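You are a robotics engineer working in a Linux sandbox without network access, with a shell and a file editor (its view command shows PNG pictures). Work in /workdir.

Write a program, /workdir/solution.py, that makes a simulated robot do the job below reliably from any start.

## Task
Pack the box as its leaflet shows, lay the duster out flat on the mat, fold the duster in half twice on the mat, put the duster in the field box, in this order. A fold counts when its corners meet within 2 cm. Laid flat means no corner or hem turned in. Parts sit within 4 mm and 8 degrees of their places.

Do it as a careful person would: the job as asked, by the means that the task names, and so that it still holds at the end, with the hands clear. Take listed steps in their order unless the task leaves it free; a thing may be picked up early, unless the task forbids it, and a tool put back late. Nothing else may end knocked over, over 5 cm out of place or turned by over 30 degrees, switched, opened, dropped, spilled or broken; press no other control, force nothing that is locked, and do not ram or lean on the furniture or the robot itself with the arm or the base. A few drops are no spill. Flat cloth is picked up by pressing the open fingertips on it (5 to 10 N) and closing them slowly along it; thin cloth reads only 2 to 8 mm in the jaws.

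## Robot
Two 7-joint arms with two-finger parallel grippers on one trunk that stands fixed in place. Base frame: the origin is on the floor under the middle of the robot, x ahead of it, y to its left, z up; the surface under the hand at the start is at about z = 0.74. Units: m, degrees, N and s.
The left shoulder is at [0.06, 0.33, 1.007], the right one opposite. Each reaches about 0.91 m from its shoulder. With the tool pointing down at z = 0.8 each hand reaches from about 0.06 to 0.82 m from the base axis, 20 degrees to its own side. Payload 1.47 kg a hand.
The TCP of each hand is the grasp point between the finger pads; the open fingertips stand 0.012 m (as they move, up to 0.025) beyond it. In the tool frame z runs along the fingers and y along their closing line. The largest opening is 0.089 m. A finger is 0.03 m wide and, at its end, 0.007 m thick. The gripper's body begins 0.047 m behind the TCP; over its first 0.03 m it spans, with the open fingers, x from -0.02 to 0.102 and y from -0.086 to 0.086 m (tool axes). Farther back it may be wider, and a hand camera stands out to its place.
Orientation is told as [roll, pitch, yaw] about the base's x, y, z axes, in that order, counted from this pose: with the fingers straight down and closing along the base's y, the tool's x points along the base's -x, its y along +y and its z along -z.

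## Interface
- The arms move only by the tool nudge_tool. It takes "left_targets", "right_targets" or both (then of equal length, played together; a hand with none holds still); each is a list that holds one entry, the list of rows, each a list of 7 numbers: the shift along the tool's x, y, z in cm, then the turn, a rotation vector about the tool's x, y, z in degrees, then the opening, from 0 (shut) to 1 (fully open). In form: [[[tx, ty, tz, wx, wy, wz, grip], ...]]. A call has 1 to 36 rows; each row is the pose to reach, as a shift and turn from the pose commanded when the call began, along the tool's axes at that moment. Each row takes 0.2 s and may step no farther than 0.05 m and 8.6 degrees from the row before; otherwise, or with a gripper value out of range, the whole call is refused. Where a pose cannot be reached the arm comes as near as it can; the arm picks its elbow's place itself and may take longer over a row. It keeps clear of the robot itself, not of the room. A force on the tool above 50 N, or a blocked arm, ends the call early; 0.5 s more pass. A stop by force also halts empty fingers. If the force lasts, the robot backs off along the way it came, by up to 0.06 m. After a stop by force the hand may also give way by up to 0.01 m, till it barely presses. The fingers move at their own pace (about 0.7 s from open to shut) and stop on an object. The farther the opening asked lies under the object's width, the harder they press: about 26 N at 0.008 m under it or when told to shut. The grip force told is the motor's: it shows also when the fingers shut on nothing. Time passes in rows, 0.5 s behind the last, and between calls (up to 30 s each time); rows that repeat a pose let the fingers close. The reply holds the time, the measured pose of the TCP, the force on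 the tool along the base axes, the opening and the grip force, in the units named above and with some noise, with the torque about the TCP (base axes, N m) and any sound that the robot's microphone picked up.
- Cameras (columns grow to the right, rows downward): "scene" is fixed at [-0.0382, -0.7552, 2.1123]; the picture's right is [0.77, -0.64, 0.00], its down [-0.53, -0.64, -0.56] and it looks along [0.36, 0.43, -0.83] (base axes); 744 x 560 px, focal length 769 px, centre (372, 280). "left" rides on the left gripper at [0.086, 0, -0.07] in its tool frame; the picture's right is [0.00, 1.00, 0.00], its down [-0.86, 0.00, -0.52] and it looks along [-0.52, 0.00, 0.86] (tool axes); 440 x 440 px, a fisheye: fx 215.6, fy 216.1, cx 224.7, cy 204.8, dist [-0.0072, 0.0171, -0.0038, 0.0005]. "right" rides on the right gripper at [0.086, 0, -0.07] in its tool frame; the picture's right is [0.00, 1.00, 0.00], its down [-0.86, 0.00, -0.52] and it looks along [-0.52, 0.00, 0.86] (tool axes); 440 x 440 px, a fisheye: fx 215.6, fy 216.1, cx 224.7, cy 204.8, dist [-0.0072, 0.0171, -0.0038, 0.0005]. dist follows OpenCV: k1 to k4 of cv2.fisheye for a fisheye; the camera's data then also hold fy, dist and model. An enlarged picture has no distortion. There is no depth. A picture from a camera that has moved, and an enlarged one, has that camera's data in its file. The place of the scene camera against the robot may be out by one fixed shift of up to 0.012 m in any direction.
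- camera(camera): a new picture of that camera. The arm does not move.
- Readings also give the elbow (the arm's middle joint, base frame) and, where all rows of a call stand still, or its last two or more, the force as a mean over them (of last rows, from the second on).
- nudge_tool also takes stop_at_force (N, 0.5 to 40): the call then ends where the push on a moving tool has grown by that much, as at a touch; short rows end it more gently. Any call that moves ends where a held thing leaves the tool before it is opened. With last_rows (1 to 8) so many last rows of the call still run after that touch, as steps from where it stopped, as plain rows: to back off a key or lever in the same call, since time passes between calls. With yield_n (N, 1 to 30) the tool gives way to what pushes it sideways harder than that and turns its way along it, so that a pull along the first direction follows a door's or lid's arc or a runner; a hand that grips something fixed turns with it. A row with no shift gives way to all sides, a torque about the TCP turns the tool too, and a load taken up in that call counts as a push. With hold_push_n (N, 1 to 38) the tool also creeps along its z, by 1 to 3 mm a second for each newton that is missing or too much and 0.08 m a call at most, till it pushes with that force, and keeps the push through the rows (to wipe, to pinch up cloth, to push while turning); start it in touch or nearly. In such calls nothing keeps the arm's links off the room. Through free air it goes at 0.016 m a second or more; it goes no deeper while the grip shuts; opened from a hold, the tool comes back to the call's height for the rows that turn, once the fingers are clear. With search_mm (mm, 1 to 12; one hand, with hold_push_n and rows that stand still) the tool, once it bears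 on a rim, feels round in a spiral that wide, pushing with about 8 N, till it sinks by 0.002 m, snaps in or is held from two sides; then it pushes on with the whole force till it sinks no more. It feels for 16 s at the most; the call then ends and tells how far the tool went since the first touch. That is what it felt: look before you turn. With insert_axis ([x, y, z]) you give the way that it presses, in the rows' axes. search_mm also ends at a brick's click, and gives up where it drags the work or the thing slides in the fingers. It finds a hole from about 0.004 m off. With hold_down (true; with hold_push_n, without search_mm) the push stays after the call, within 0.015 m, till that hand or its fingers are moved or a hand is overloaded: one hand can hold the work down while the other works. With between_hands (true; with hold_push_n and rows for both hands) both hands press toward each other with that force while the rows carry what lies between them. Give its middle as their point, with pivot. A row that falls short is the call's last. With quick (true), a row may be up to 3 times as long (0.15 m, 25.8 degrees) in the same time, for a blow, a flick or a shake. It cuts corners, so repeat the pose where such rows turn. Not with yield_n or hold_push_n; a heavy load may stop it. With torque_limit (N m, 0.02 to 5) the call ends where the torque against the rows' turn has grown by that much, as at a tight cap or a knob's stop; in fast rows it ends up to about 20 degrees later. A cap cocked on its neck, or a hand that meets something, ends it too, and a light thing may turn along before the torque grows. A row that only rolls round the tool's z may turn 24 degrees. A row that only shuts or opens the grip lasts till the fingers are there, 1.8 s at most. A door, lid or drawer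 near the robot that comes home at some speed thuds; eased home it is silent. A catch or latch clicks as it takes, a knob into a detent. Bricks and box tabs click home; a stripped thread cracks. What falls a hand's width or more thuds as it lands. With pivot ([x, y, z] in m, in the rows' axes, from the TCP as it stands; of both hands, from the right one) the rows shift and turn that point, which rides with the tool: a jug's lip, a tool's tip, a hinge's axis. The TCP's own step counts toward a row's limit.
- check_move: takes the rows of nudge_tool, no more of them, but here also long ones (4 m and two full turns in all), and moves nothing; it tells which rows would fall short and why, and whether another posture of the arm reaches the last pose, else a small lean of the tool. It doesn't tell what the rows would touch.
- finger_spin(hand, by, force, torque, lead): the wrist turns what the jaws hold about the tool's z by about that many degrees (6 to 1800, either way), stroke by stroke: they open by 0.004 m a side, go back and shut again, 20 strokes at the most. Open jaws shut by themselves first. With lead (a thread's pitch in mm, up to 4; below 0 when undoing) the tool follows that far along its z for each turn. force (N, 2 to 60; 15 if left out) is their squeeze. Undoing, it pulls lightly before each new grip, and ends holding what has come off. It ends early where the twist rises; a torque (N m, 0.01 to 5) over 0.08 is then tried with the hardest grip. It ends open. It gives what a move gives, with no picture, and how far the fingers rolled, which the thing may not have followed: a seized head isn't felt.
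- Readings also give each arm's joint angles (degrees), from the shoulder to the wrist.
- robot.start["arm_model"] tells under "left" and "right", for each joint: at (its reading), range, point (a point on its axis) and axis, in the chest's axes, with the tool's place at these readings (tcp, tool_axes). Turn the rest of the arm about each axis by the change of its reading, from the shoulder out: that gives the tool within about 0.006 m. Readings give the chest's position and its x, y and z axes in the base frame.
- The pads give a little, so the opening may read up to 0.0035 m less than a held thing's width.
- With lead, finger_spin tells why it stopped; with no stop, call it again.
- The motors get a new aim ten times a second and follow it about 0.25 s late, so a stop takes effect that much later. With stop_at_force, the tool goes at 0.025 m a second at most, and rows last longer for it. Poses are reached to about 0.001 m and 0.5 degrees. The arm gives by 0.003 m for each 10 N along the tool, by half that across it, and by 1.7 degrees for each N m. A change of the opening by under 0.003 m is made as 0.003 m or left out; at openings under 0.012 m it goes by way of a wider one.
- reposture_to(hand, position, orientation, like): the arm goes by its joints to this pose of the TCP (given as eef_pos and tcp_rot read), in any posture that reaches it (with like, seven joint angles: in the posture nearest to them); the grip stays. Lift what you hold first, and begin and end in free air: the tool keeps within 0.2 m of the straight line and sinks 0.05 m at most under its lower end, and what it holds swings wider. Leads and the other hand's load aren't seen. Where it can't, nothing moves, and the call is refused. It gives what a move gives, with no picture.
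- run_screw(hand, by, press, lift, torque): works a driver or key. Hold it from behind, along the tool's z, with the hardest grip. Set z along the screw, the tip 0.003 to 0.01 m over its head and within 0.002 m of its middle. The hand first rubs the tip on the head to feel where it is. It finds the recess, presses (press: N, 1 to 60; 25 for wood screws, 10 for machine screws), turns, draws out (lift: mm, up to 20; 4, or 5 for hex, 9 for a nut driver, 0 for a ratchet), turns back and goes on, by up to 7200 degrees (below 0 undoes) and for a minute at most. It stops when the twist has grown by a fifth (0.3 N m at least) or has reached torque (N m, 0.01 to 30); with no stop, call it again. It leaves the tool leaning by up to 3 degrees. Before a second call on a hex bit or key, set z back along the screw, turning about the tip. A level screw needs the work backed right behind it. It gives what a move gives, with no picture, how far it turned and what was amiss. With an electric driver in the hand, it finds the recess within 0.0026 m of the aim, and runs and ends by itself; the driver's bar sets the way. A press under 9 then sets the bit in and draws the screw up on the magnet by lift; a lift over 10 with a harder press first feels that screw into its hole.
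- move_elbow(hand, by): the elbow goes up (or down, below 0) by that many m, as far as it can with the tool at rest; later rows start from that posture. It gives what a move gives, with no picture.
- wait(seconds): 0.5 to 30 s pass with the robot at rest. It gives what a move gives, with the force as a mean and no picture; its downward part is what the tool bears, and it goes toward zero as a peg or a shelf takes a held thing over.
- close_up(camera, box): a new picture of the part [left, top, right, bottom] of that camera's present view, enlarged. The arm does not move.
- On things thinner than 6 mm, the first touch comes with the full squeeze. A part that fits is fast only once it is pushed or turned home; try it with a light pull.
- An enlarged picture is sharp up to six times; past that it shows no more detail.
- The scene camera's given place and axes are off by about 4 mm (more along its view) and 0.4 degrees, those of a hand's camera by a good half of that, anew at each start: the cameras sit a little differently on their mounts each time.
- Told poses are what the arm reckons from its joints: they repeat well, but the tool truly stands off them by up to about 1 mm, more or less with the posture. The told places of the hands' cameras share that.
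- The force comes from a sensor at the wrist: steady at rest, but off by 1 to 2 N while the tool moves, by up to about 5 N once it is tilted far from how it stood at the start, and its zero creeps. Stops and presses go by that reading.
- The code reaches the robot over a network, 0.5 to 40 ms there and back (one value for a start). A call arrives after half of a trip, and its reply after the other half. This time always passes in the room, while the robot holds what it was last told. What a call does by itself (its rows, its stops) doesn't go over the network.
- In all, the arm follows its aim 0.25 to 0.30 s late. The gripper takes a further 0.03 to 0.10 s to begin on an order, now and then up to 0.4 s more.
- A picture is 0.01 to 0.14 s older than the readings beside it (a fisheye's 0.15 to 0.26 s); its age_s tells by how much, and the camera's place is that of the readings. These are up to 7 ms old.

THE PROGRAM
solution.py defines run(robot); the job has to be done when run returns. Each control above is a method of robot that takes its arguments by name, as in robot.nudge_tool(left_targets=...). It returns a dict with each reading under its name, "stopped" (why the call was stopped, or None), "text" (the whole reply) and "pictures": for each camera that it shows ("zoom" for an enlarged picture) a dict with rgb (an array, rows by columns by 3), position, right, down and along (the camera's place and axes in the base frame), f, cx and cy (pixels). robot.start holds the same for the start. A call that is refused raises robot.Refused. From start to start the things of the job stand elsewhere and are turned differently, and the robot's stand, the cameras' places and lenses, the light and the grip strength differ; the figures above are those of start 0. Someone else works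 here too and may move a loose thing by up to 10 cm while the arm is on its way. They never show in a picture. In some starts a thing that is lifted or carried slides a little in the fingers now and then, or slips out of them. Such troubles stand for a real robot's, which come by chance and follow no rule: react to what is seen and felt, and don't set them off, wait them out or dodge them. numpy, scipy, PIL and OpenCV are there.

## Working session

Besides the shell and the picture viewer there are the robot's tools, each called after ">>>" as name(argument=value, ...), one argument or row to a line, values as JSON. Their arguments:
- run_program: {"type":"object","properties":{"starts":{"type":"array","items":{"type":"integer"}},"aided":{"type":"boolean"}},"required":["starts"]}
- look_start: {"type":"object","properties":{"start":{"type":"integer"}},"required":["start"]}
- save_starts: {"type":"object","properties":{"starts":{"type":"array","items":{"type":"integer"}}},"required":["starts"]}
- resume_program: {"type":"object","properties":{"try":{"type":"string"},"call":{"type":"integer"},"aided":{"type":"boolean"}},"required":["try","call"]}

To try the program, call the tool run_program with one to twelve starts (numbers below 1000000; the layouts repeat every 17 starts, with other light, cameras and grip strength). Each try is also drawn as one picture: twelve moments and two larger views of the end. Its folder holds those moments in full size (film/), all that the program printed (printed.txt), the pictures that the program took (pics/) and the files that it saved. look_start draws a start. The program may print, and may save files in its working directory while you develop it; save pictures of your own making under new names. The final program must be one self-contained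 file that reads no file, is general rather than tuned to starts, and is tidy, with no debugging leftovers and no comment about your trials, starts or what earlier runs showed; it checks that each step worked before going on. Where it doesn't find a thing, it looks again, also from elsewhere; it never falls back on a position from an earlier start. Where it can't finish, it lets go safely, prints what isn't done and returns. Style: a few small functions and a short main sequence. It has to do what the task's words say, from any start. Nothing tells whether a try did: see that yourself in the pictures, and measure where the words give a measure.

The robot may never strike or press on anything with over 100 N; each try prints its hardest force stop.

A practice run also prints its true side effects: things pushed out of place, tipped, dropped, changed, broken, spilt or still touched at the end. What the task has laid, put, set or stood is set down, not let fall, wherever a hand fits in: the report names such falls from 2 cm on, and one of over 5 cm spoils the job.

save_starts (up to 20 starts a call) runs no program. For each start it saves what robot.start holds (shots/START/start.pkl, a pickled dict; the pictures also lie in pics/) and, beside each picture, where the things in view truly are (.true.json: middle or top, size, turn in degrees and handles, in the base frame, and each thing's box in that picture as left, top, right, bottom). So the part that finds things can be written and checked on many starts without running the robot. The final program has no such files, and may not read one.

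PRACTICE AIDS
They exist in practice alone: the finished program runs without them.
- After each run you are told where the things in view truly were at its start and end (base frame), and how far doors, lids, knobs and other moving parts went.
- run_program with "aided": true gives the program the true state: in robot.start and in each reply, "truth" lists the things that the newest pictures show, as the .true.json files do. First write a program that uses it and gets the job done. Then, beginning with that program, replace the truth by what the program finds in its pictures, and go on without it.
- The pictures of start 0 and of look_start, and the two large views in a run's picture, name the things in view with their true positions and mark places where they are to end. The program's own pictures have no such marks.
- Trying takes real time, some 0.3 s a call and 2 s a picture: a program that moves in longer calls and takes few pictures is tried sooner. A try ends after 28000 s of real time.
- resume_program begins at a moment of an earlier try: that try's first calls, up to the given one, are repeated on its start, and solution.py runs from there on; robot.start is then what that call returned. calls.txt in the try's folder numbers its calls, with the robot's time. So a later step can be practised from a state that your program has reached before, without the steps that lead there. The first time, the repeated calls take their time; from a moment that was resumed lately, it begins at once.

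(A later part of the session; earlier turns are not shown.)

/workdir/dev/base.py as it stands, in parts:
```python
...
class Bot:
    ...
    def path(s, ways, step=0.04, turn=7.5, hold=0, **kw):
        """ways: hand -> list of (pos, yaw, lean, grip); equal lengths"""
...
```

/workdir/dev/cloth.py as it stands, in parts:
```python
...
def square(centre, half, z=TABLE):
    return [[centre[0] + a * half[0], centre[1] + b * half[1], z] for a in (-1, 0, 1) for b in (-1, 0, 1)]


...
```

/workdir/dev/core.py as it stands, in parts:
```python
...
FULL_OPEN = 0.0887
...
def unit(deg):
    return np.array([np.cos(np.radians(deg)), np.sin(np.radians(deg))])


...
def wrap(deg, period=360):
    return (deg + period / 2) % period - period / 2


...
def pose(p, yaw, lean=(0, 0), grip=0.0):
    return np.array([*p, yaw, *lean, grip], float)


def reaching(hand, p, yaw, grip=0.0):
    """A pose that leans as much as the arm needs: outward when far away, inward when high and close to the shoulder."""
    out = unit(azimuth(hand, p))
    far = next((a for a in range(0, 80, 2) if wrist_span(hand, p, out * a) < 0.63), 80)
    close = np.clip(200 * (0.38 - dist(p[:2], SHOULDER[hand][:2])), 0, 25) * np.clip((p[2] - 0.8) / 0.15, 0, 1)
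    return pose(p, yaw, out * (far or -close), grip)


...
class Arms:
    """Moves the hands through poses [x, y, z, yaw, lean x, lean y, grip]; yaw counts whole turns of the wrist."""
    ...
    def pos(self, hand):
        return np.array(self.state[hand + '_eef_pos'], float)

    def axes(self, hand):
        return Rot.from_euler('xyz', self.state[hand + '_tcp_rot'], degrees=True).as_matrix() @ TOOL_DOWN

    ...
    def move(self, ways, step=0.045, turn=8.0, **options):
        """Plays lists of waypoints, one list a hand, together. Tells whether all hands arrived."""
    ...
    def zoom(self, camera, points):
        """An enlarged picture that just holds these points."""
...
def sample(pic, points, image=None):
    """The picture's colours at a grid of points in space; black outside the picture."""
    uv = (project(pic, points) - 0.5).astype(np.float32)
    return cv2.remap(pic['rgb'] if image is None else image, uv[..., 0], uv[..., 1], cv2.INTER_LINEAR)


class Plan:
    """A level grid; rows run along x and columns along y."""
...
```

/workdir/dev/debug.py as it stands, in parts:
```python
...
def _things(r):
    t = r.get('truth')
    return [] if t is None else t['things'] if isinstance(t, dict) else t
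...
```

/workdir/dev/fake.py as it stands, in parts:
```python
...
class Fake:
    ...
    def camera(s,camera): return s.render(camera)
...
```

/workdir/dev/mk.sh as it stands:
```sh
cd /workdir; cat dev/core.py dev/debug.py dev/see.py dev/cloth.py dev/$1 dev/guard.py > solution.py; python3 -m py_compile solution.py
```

View /workdir/tmp/m.png

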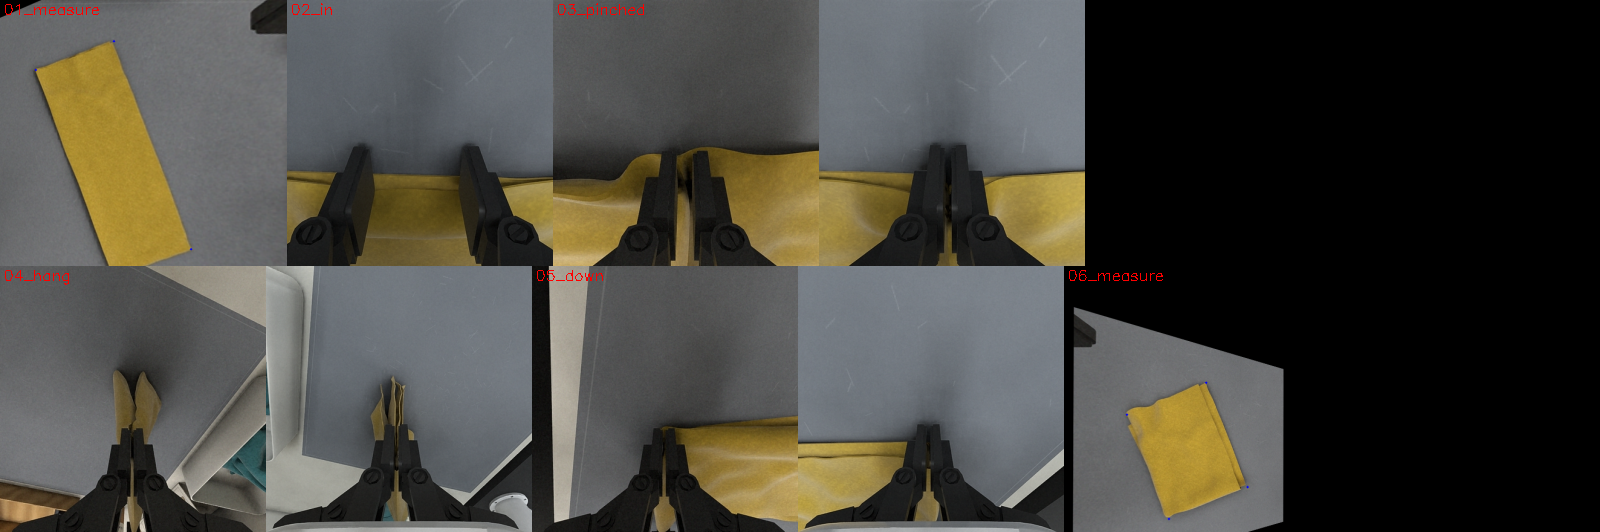

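```bash
cd /workdir; cp dev/cloth.py dev/cloth_054.py; python3 - <<'EOF'
import cv2, numpy as np
ims=[cv2.imread(f'runs/002_start15/pics/{n}.png') for n in ('002_right','003_zoom','005_right','006_zoom','009_right','010_zoom','011_zoom','012_zoom')]
ims=[cv2.resize(i,(440,int(i.shape[0]*440/i.shape[1]))) if i.shape[1]>=i.shape[0] else i for i in ims]
out=np.zeros((880,1760,3),np.uint8)
for k,i in enumerate(ims):
    out[k//4*440:k//4*440+i.shape[0],k%4*440:k%4*440+i.shape[1]]=i
cv2.imwrite('tmp/m.png',out)
EOF
cat runs/002_start15/pics/005_right.json; cat runs/002_start15/pics/009_right.json; cat runs/002_start15/calls.txt | cut -c1-150
```

```text
{"position": [0.3402, -0.4195, 1.0153], "right": [0.0001, 1.0, -0.0018], "down": [0.4618, 0.0016, 0.887], "along": [0.887, -0.0009, -0.4618], "f": 215.6, "cx": 224.7, "cy": 204.8, "fy": 216.1, "dist": [-0.0072, 0.0171, -0.0038, 0.0005], "model": "fisheye", "age_s": 0.21}{"position": [0.4449, -0.4193, 1.0302], "right": [0.0026, 1.0, 0.0001], "down": [0.8571, -0.0023, 0.5152], "along": [0.5151, -0.0012, -0.8571], "f": 215.6, "cx": 224.7, "cy": 204.8, "fy": 216.1, "dist": [-0.0072, 0.0171, -0.0038, 0.0005], "model": "fisheye", "age_s": 0.211}1 2.0 s nudge_tool
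2 2.0 s camera
3 2.0 s close_up
4 3.4 s nudge_tool
5 3.4 s camera
6 3.4 s close_up
7 5.5 s nudge_tool
8 5.6 s camera
9 5.6 s close_up
10 5.6 s close_up
11 5.7 s close_up
12 5.7 s close_up
```

View /workdir/tmp/m.png

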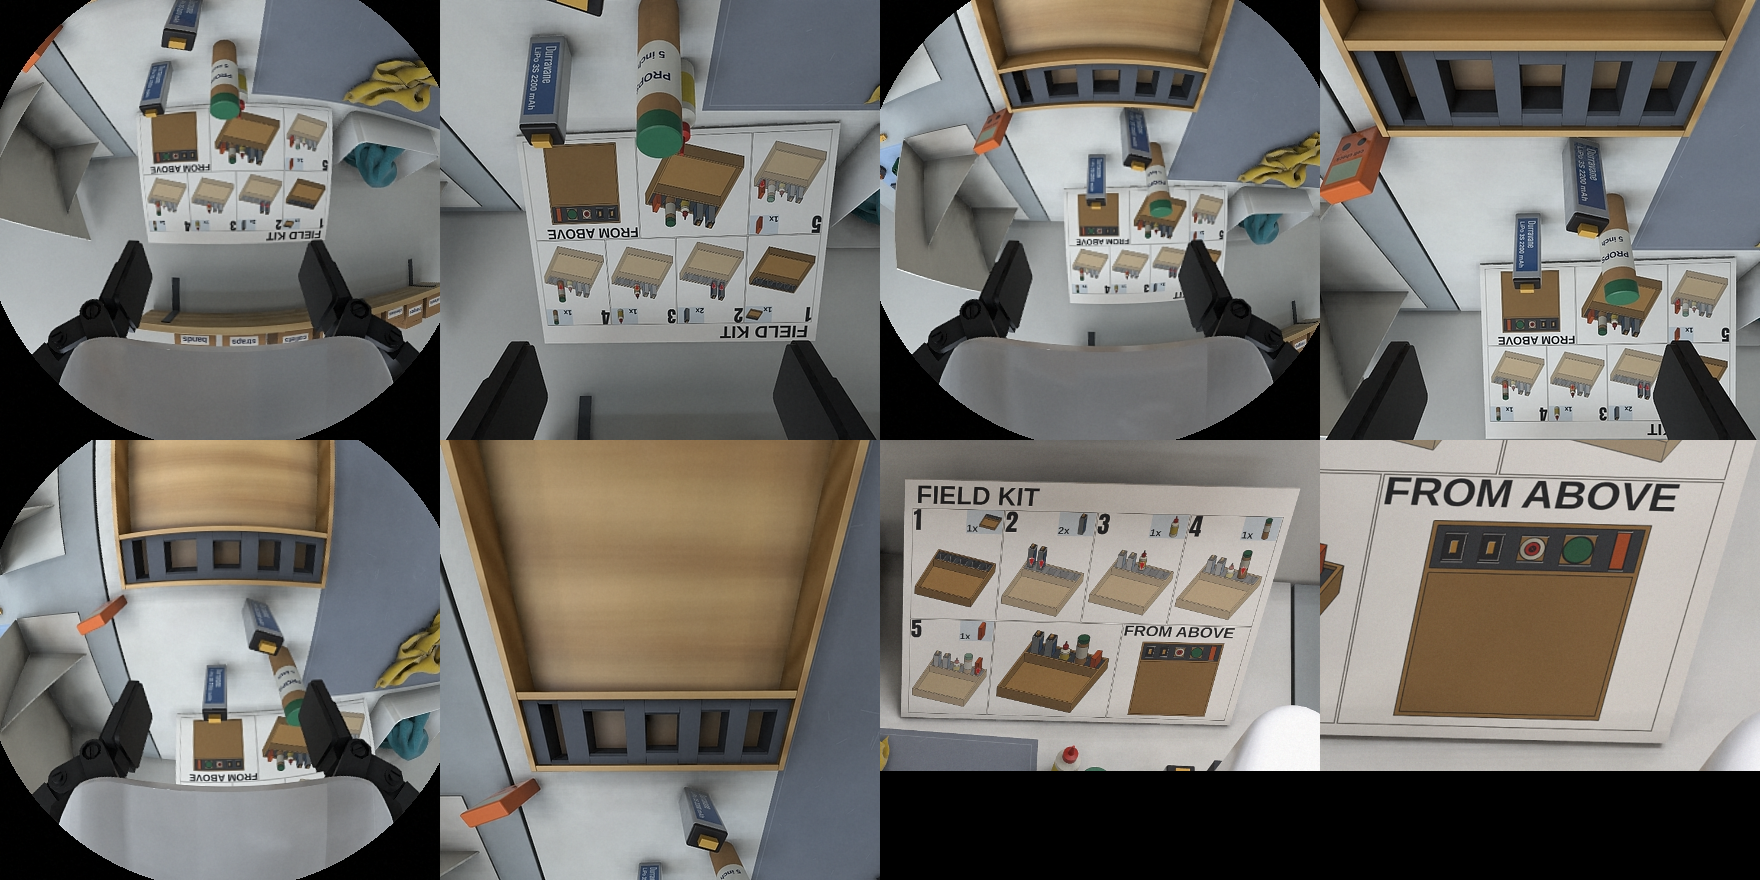

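View /workdir/start0/pics/000_scene.png

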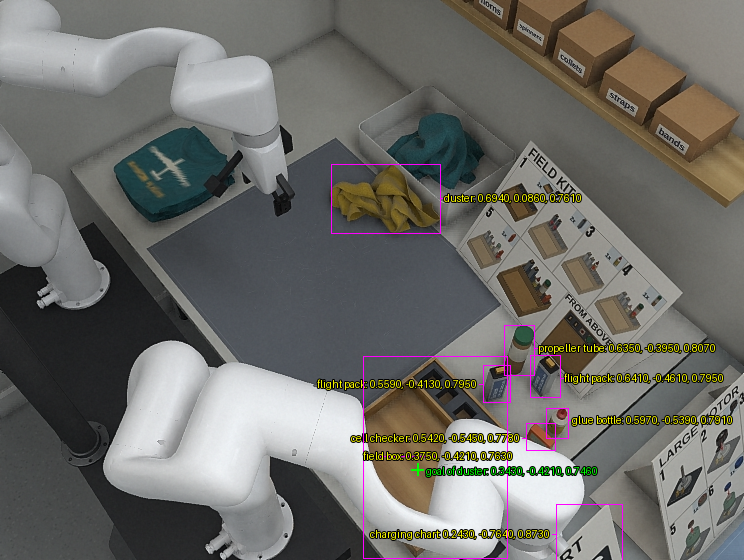

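```bash
cd /workdir; cat > dev/lay.py <<'EOF'
import json,glob,numpy as np,cv2,re
out=np.full((4*330,4*400,3),255,np.uint8)
for k,S in enumerate([0,1,2,3,4,5,6,7,8,9,10,11,13,14,15,16]):
    T={}
    for f in glob.glob(f'shots/{S}/pics/*.true.json'):
        for t in json.load(open(f))['things']:
            if 'centre' in t: T[(t['name'],tuple(t['centre']))]=t
            if t['name']=='mat': My=t['top'][1]
    im=out[k//4*330:k//4*330+330,k%4*400:k%4*400+400]
    px=lambda p:(int((My-0.24-p[1])*900),int((0.80-p[0])*900))
    row=[]
    for (n,c),t in T.items():
        if n in('flight pack','glue bottle','propeller tube','cell checker','field box','field box leaflet'):
            a=np.radians(t['yaw']);A=np.array([[np.cos(a),np.sin(a)],[-np.sin(a),np.cos(a)]])
            col={'f':(200,80,0),'g':(0,0,255),'p':(0,150,0),'c':(0,140,255)}[n[0]]
            if n[0] in 'gp': cv2.circle(im,px(c),int(t['size'][0]*450),col,2)
            else: cv2.polylines(im,[np.array([px(np.array(c[:2])+np.array([i,j])*t['size'][:2]/2@A) for i,j in((1,1),(-1,1),(-1,-1),(1,-1))])],True,col,2)
            if n[0]=='c': cv2.line(im,px(c),px(np.array(c[:2])-0.02*A[0]),col,1)
            row.append(f"{n[:2]}{n[-1]} {c[0]:.3f},{c[1]-My:.3f},{t['yaw']:.0f}")
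    cv2.putText(im,str(S),(5,20),0,0.7,(0,0,0),2); cv2.rectangle(im,(0,0),(399,329),(0,0,0))
    print(S,My,' | '.join(row))
cv2.imwrite('tmp/m.png',out)
EOF
python3 dev/lay.py; python3 - <<'EOF'
import sys; sys.path.insert(0,'dev')
exec(open('/workdir/dev/core.py').read())
import json
from PIL import Image
def load(n):
    p={k:(np.array(v) if isinstance(v,list) else v) for k,v in json.load(open(n+'.json')).items()}
    p['rgb']=np.array(Image.open(n+'.png').convert('RGB')); return p
ims=[]
for n in ('006_zoom','010_zoom'):
    p=load('/workdir/runs/002_start15/pics/'+n)
    for z in (0.786,0.776):
        pl=Plan([0.475,-0.421],(0.05,0.14),z,0.00025)
        ims.append(sample(p,pl.points))
cv2.imwrite('/workdir/tmp/n.png',np.vstack(ims)[...,::-1])
EOF
```

```text
0 0.024 flk 0.559,-0.437,65 | flk 0.641,-0.485,174 | gle 0.597,-0.563,-156 | pre 0.635,-0.419,-169 | cer 0.542,-0.569,3 | fix 0.375,-0.445,-90
1 0.024 flk 0.572,-0.358,-120 | flk 0.675,-0.382,35 | gle 0.562,-0.456,102 | pre 0.646,-0.482,151 | cer 0.619,-0.557,120 | fix 0.375,-0.445,-90
2 0.124 flk 0.556,-0.341,-31 | flk 0.603,-0.499,-69 | gle 0.565,-0.441,136 | pre 0.665,-0.334,82 | cer 0.558,-0.573,124 | fix 0.375,-0.445,-90
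3 0.024 flk 0.554,-0.466,-119 | flk 0.633,-0.576,-25 | gle 0.626,-0.516,41 | pre 0.604,-0.388,176 | cer 0.622,-0.311,-72 | fix 0.375,-0.445,-90
4 0.024 flk 0.573,-0.423,-76 | flk 0.629,-0.416,-90 | gle 0.649,-0.522,60 | pre 0.657,-0.331,-171 | cer 0.582,-0.512,131 | fix 0.375,-0.445,-90 | fit 0.861,-0.342,-95
5 0.024 flk 0.581,-0.322,-87 | flk 0.652,-0.325,-133 | gle 0.556,-0.427,-24 | pre 0.652,-0.397,-107 | cer 0.589,-0.558,133 | fix 0.375,-0.445,-90 | fit 0.847,-0.378,-98
6 0.024 flk 0.563,-0.334,49 | flk 0.556,-0.417,65 | gle 0.686,-0.566,-160 | pre 0.649,-0.485,117 | cer 0.677,-0.340,-128 | fix 0.375,-0.445,-90
7 0.024 flk 0.472,-0.609,-90 | flk 0.597,-0.342,163 | gle 0.671,-0.370,14 | pre 0.554,-0.483,107 | cer 0.664,-0.428,81 | fix 0.375,-0.445,-90
8 0.124 flk 0.686,-0.451,-131 | flk 0.547,-0.411,8 | gle 0.567,-0.357,123 | pre 0.640,-0.315,-92 | cer 0.679,-0.565,87 | fix 0.375,-0.445,-90
9 0.024 flk 0.635,-0.575,59 | flk 0.504,-0.614,-6 | gle 0.565,-0.528,-115 | pre 0.555,-0.372,18 | cer 0.601,-0.430,90 | fix 0.375,-0.445,-90
10 0.074 flk 0.562,-0.439,36 | flk 0.653,-0.464,-30 | gle 0.546,-0.566,172 | pre 0.584,-0.361,-164 | cer 0.676,-0.359,1 | fix 0.375,-0.445,-90 | fit 0.858,-0.362,-93
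11 0.024 flk 0.565,-0.437,140 | flk 0.630,-0.524,-115 | gle 0.603,-0.330,177 | pre 0.642,-0.467,72 | cer 0.551,-0.559,-132 | fix 0.375,-0.445,-90
13 0.024 flk 0.550,-0.469,-122 | flk 0.637,-0.550,-45 | gle 0.576,-0.597,91 | pre 0.627,-0.367,84 | cer 0.632,-0.488,-45 | fix 0.375,-0.445,-90
14 0.074 flk 0.612,-0.467,9 | flk 0.591,-0.312,98 | gle 0.561,-0.480,103 | pre 0.614,-0.544,176 | cer 0.616,-0.359,-98 | fix 0.375,-0.445,-90
15 0.024 flk 0.558,-0.400,163 | flk 0.670,-0.457,2 | gle 0.695,-0.331,88 | pre 0.640,-0.353,-62 | cer 0.545,-0.615,18 | fix 0.375,-0.445,-90
16 0.024 flk 0.552,-0.447,-77 | flk 0.620,-0.493,43 | gle 0.632,-0.550,77 | pre 0.649,-0.336,134 | cer 0.557,-0.379,-84 | fix 0.375,-0.445,-90
```

View /workdir/tmp/m.png

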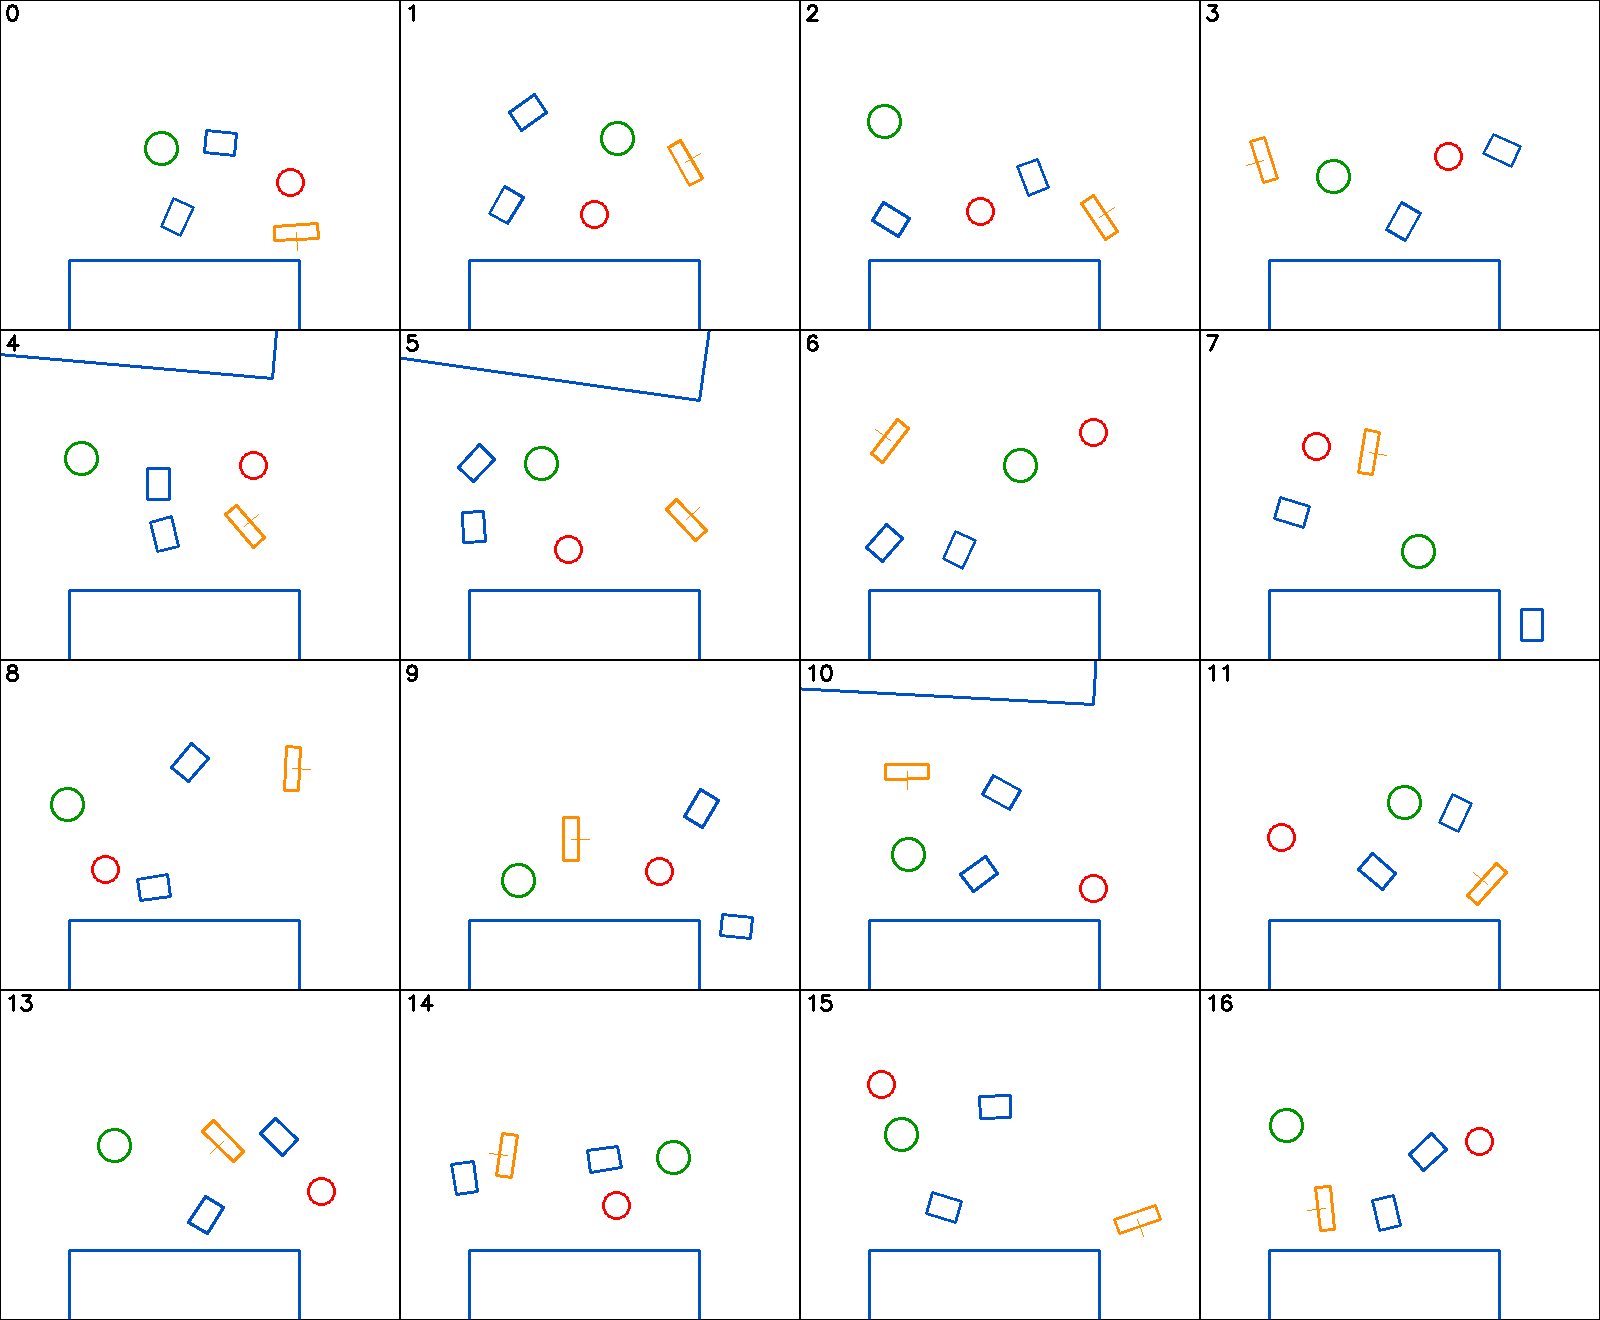

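View /workdir/tmp/n.png

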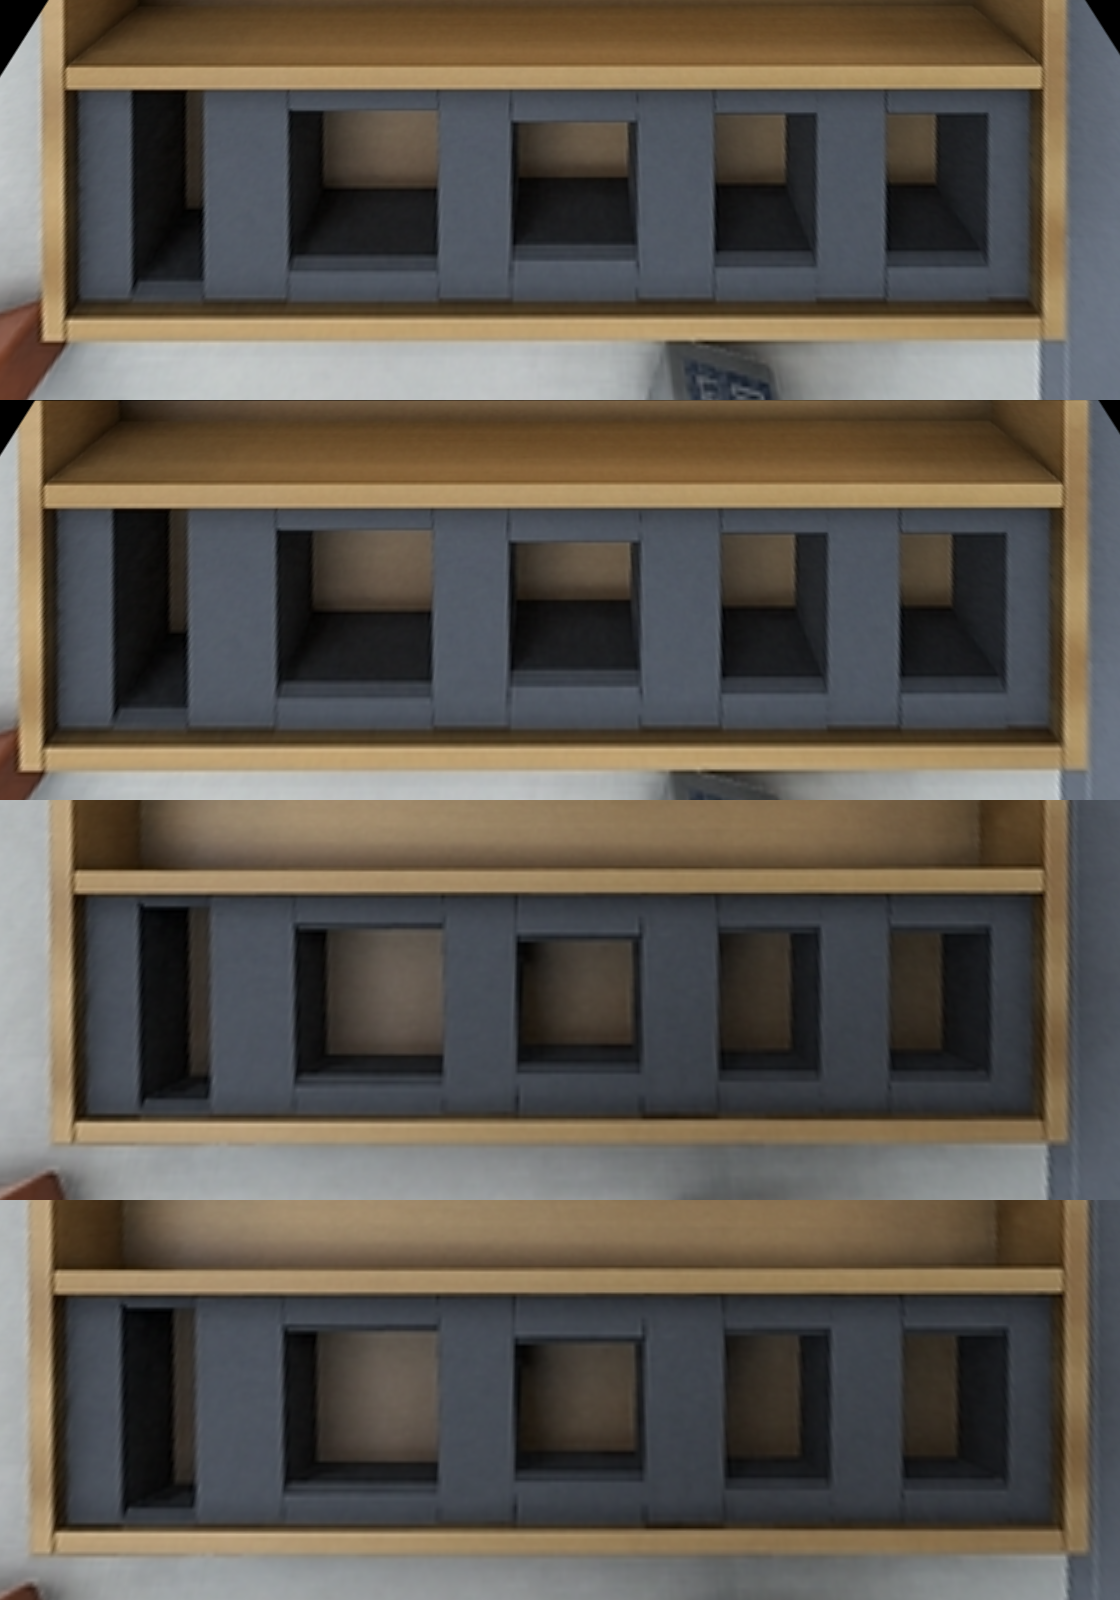

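```bash
cd /workdir; cat dev/guard.py; cat > dev/p1.py <<'EOF'


import pickle
CAP = 0
def run(robot):
    arms = Arms(robot)
    T = {'things': [t for t in _things(robot.start)]}
    data = {}
    def keep(name, cam, pts=None):
        if pts is None:
            reply = robot.camera(camera=cam); pic = reply['pictures'][cam]
        else:
            pic = arms.zoom(cam, pts)
        data[name] = dict(pic=pic, pos=arms.pos(cam), axes=arms.axes(cam))
        if pts is None:
            T['things'] += _things(reply)
    view = lambda h, c, z, yaw: reaching(h, [*(np.array(c) - 0.05 * unit(yaw)), z], yaw, 1)
    arms.move({'right': [view('right', [0.5, -0.41], 1.14, 90)], 'left': [view('left', [0.48, 0.07], 1.2, 270)]}, quick=True)
    keep('all', 'right'); keep('mat', 'left')
    keep('allz', 'right', square([0.5, -0.41], (0.28, 0.22)))
    keep('matz', 'left', square([0.48, 0.07], (0.32, 0.4)))
    box = [t for t in T['things'] if t['name'] == 'field box' and 'centre' in t][0]['centre']
    parts = {}
    for t in T['things']:
        if t['name'] in ('flight pack', 'glue bottle', 'propeller tube', 'cell checker'):
            parts[tuple(np.round(t['centre'][:2], 2))] = t
    keep('partsz', 'right', square([0.6, box[1] - 0.01], (0.14, 0.2), 0.82))
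    for yaw in (90, 270):
        arms.move({'right': [view('right', [box[0] + 0.1, box[1]], 0.99, yaw)]}, quick=True)
        keep(f'box{yaw}', 'right', square(box, (0.15, 0.14), 0.786))
        keep(f'strip{yaw}a', 'right', square([box[0] + 0.1, box[1] + 0.06], (0.05, 0.075), 0.786))
        keep(f'strip{yaw}b', 'right', square([box[0] + 0.1, box[1] - 0.06], (0.05, 0.075), 0.786))
    for k, t in enumerate(parts.values()):
        yaw = 180 + wrap(t['yaw'] - 180, 180) if t['name'] != 'cell checker' else 180 + np.clip(wrap(t['yaw']), -150, 120)
        if t['centre'][0] > 0.66 and abs(yaw - 180) < 50: yaw = 100
        arms.move({'right': [pose([*t['centre'][:2], 0.93], yaw, grip=(t['size'][1] + 0.012) / FULL_OPEN)]}, quick=True)
        c = t['centre']
        keep(f'part{k}', 'right', [[c[0] + a * 0.035, c[1] + b * 0.035, z] for a in (-1, 1) for b in (-1, 1) for z in (0.74, t['foot_top_z'][1])])
        data[f'part{k}']['truth'] = t
        keep(f'full{k}', 'right')
    data['things'] = T['things']
    pickle.dump(data, open('data.pkl', 'wb'))
EOF
bash dev/mk.sh p1.py
```

```text
_run = run
def run(robot):
    try:
        _run(robot)
    except Exception:
        import traceback
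        note(traceback.format_exc())
        print('EXC', traceback.format_exc().strip().split('\n')[-1][:100])
```

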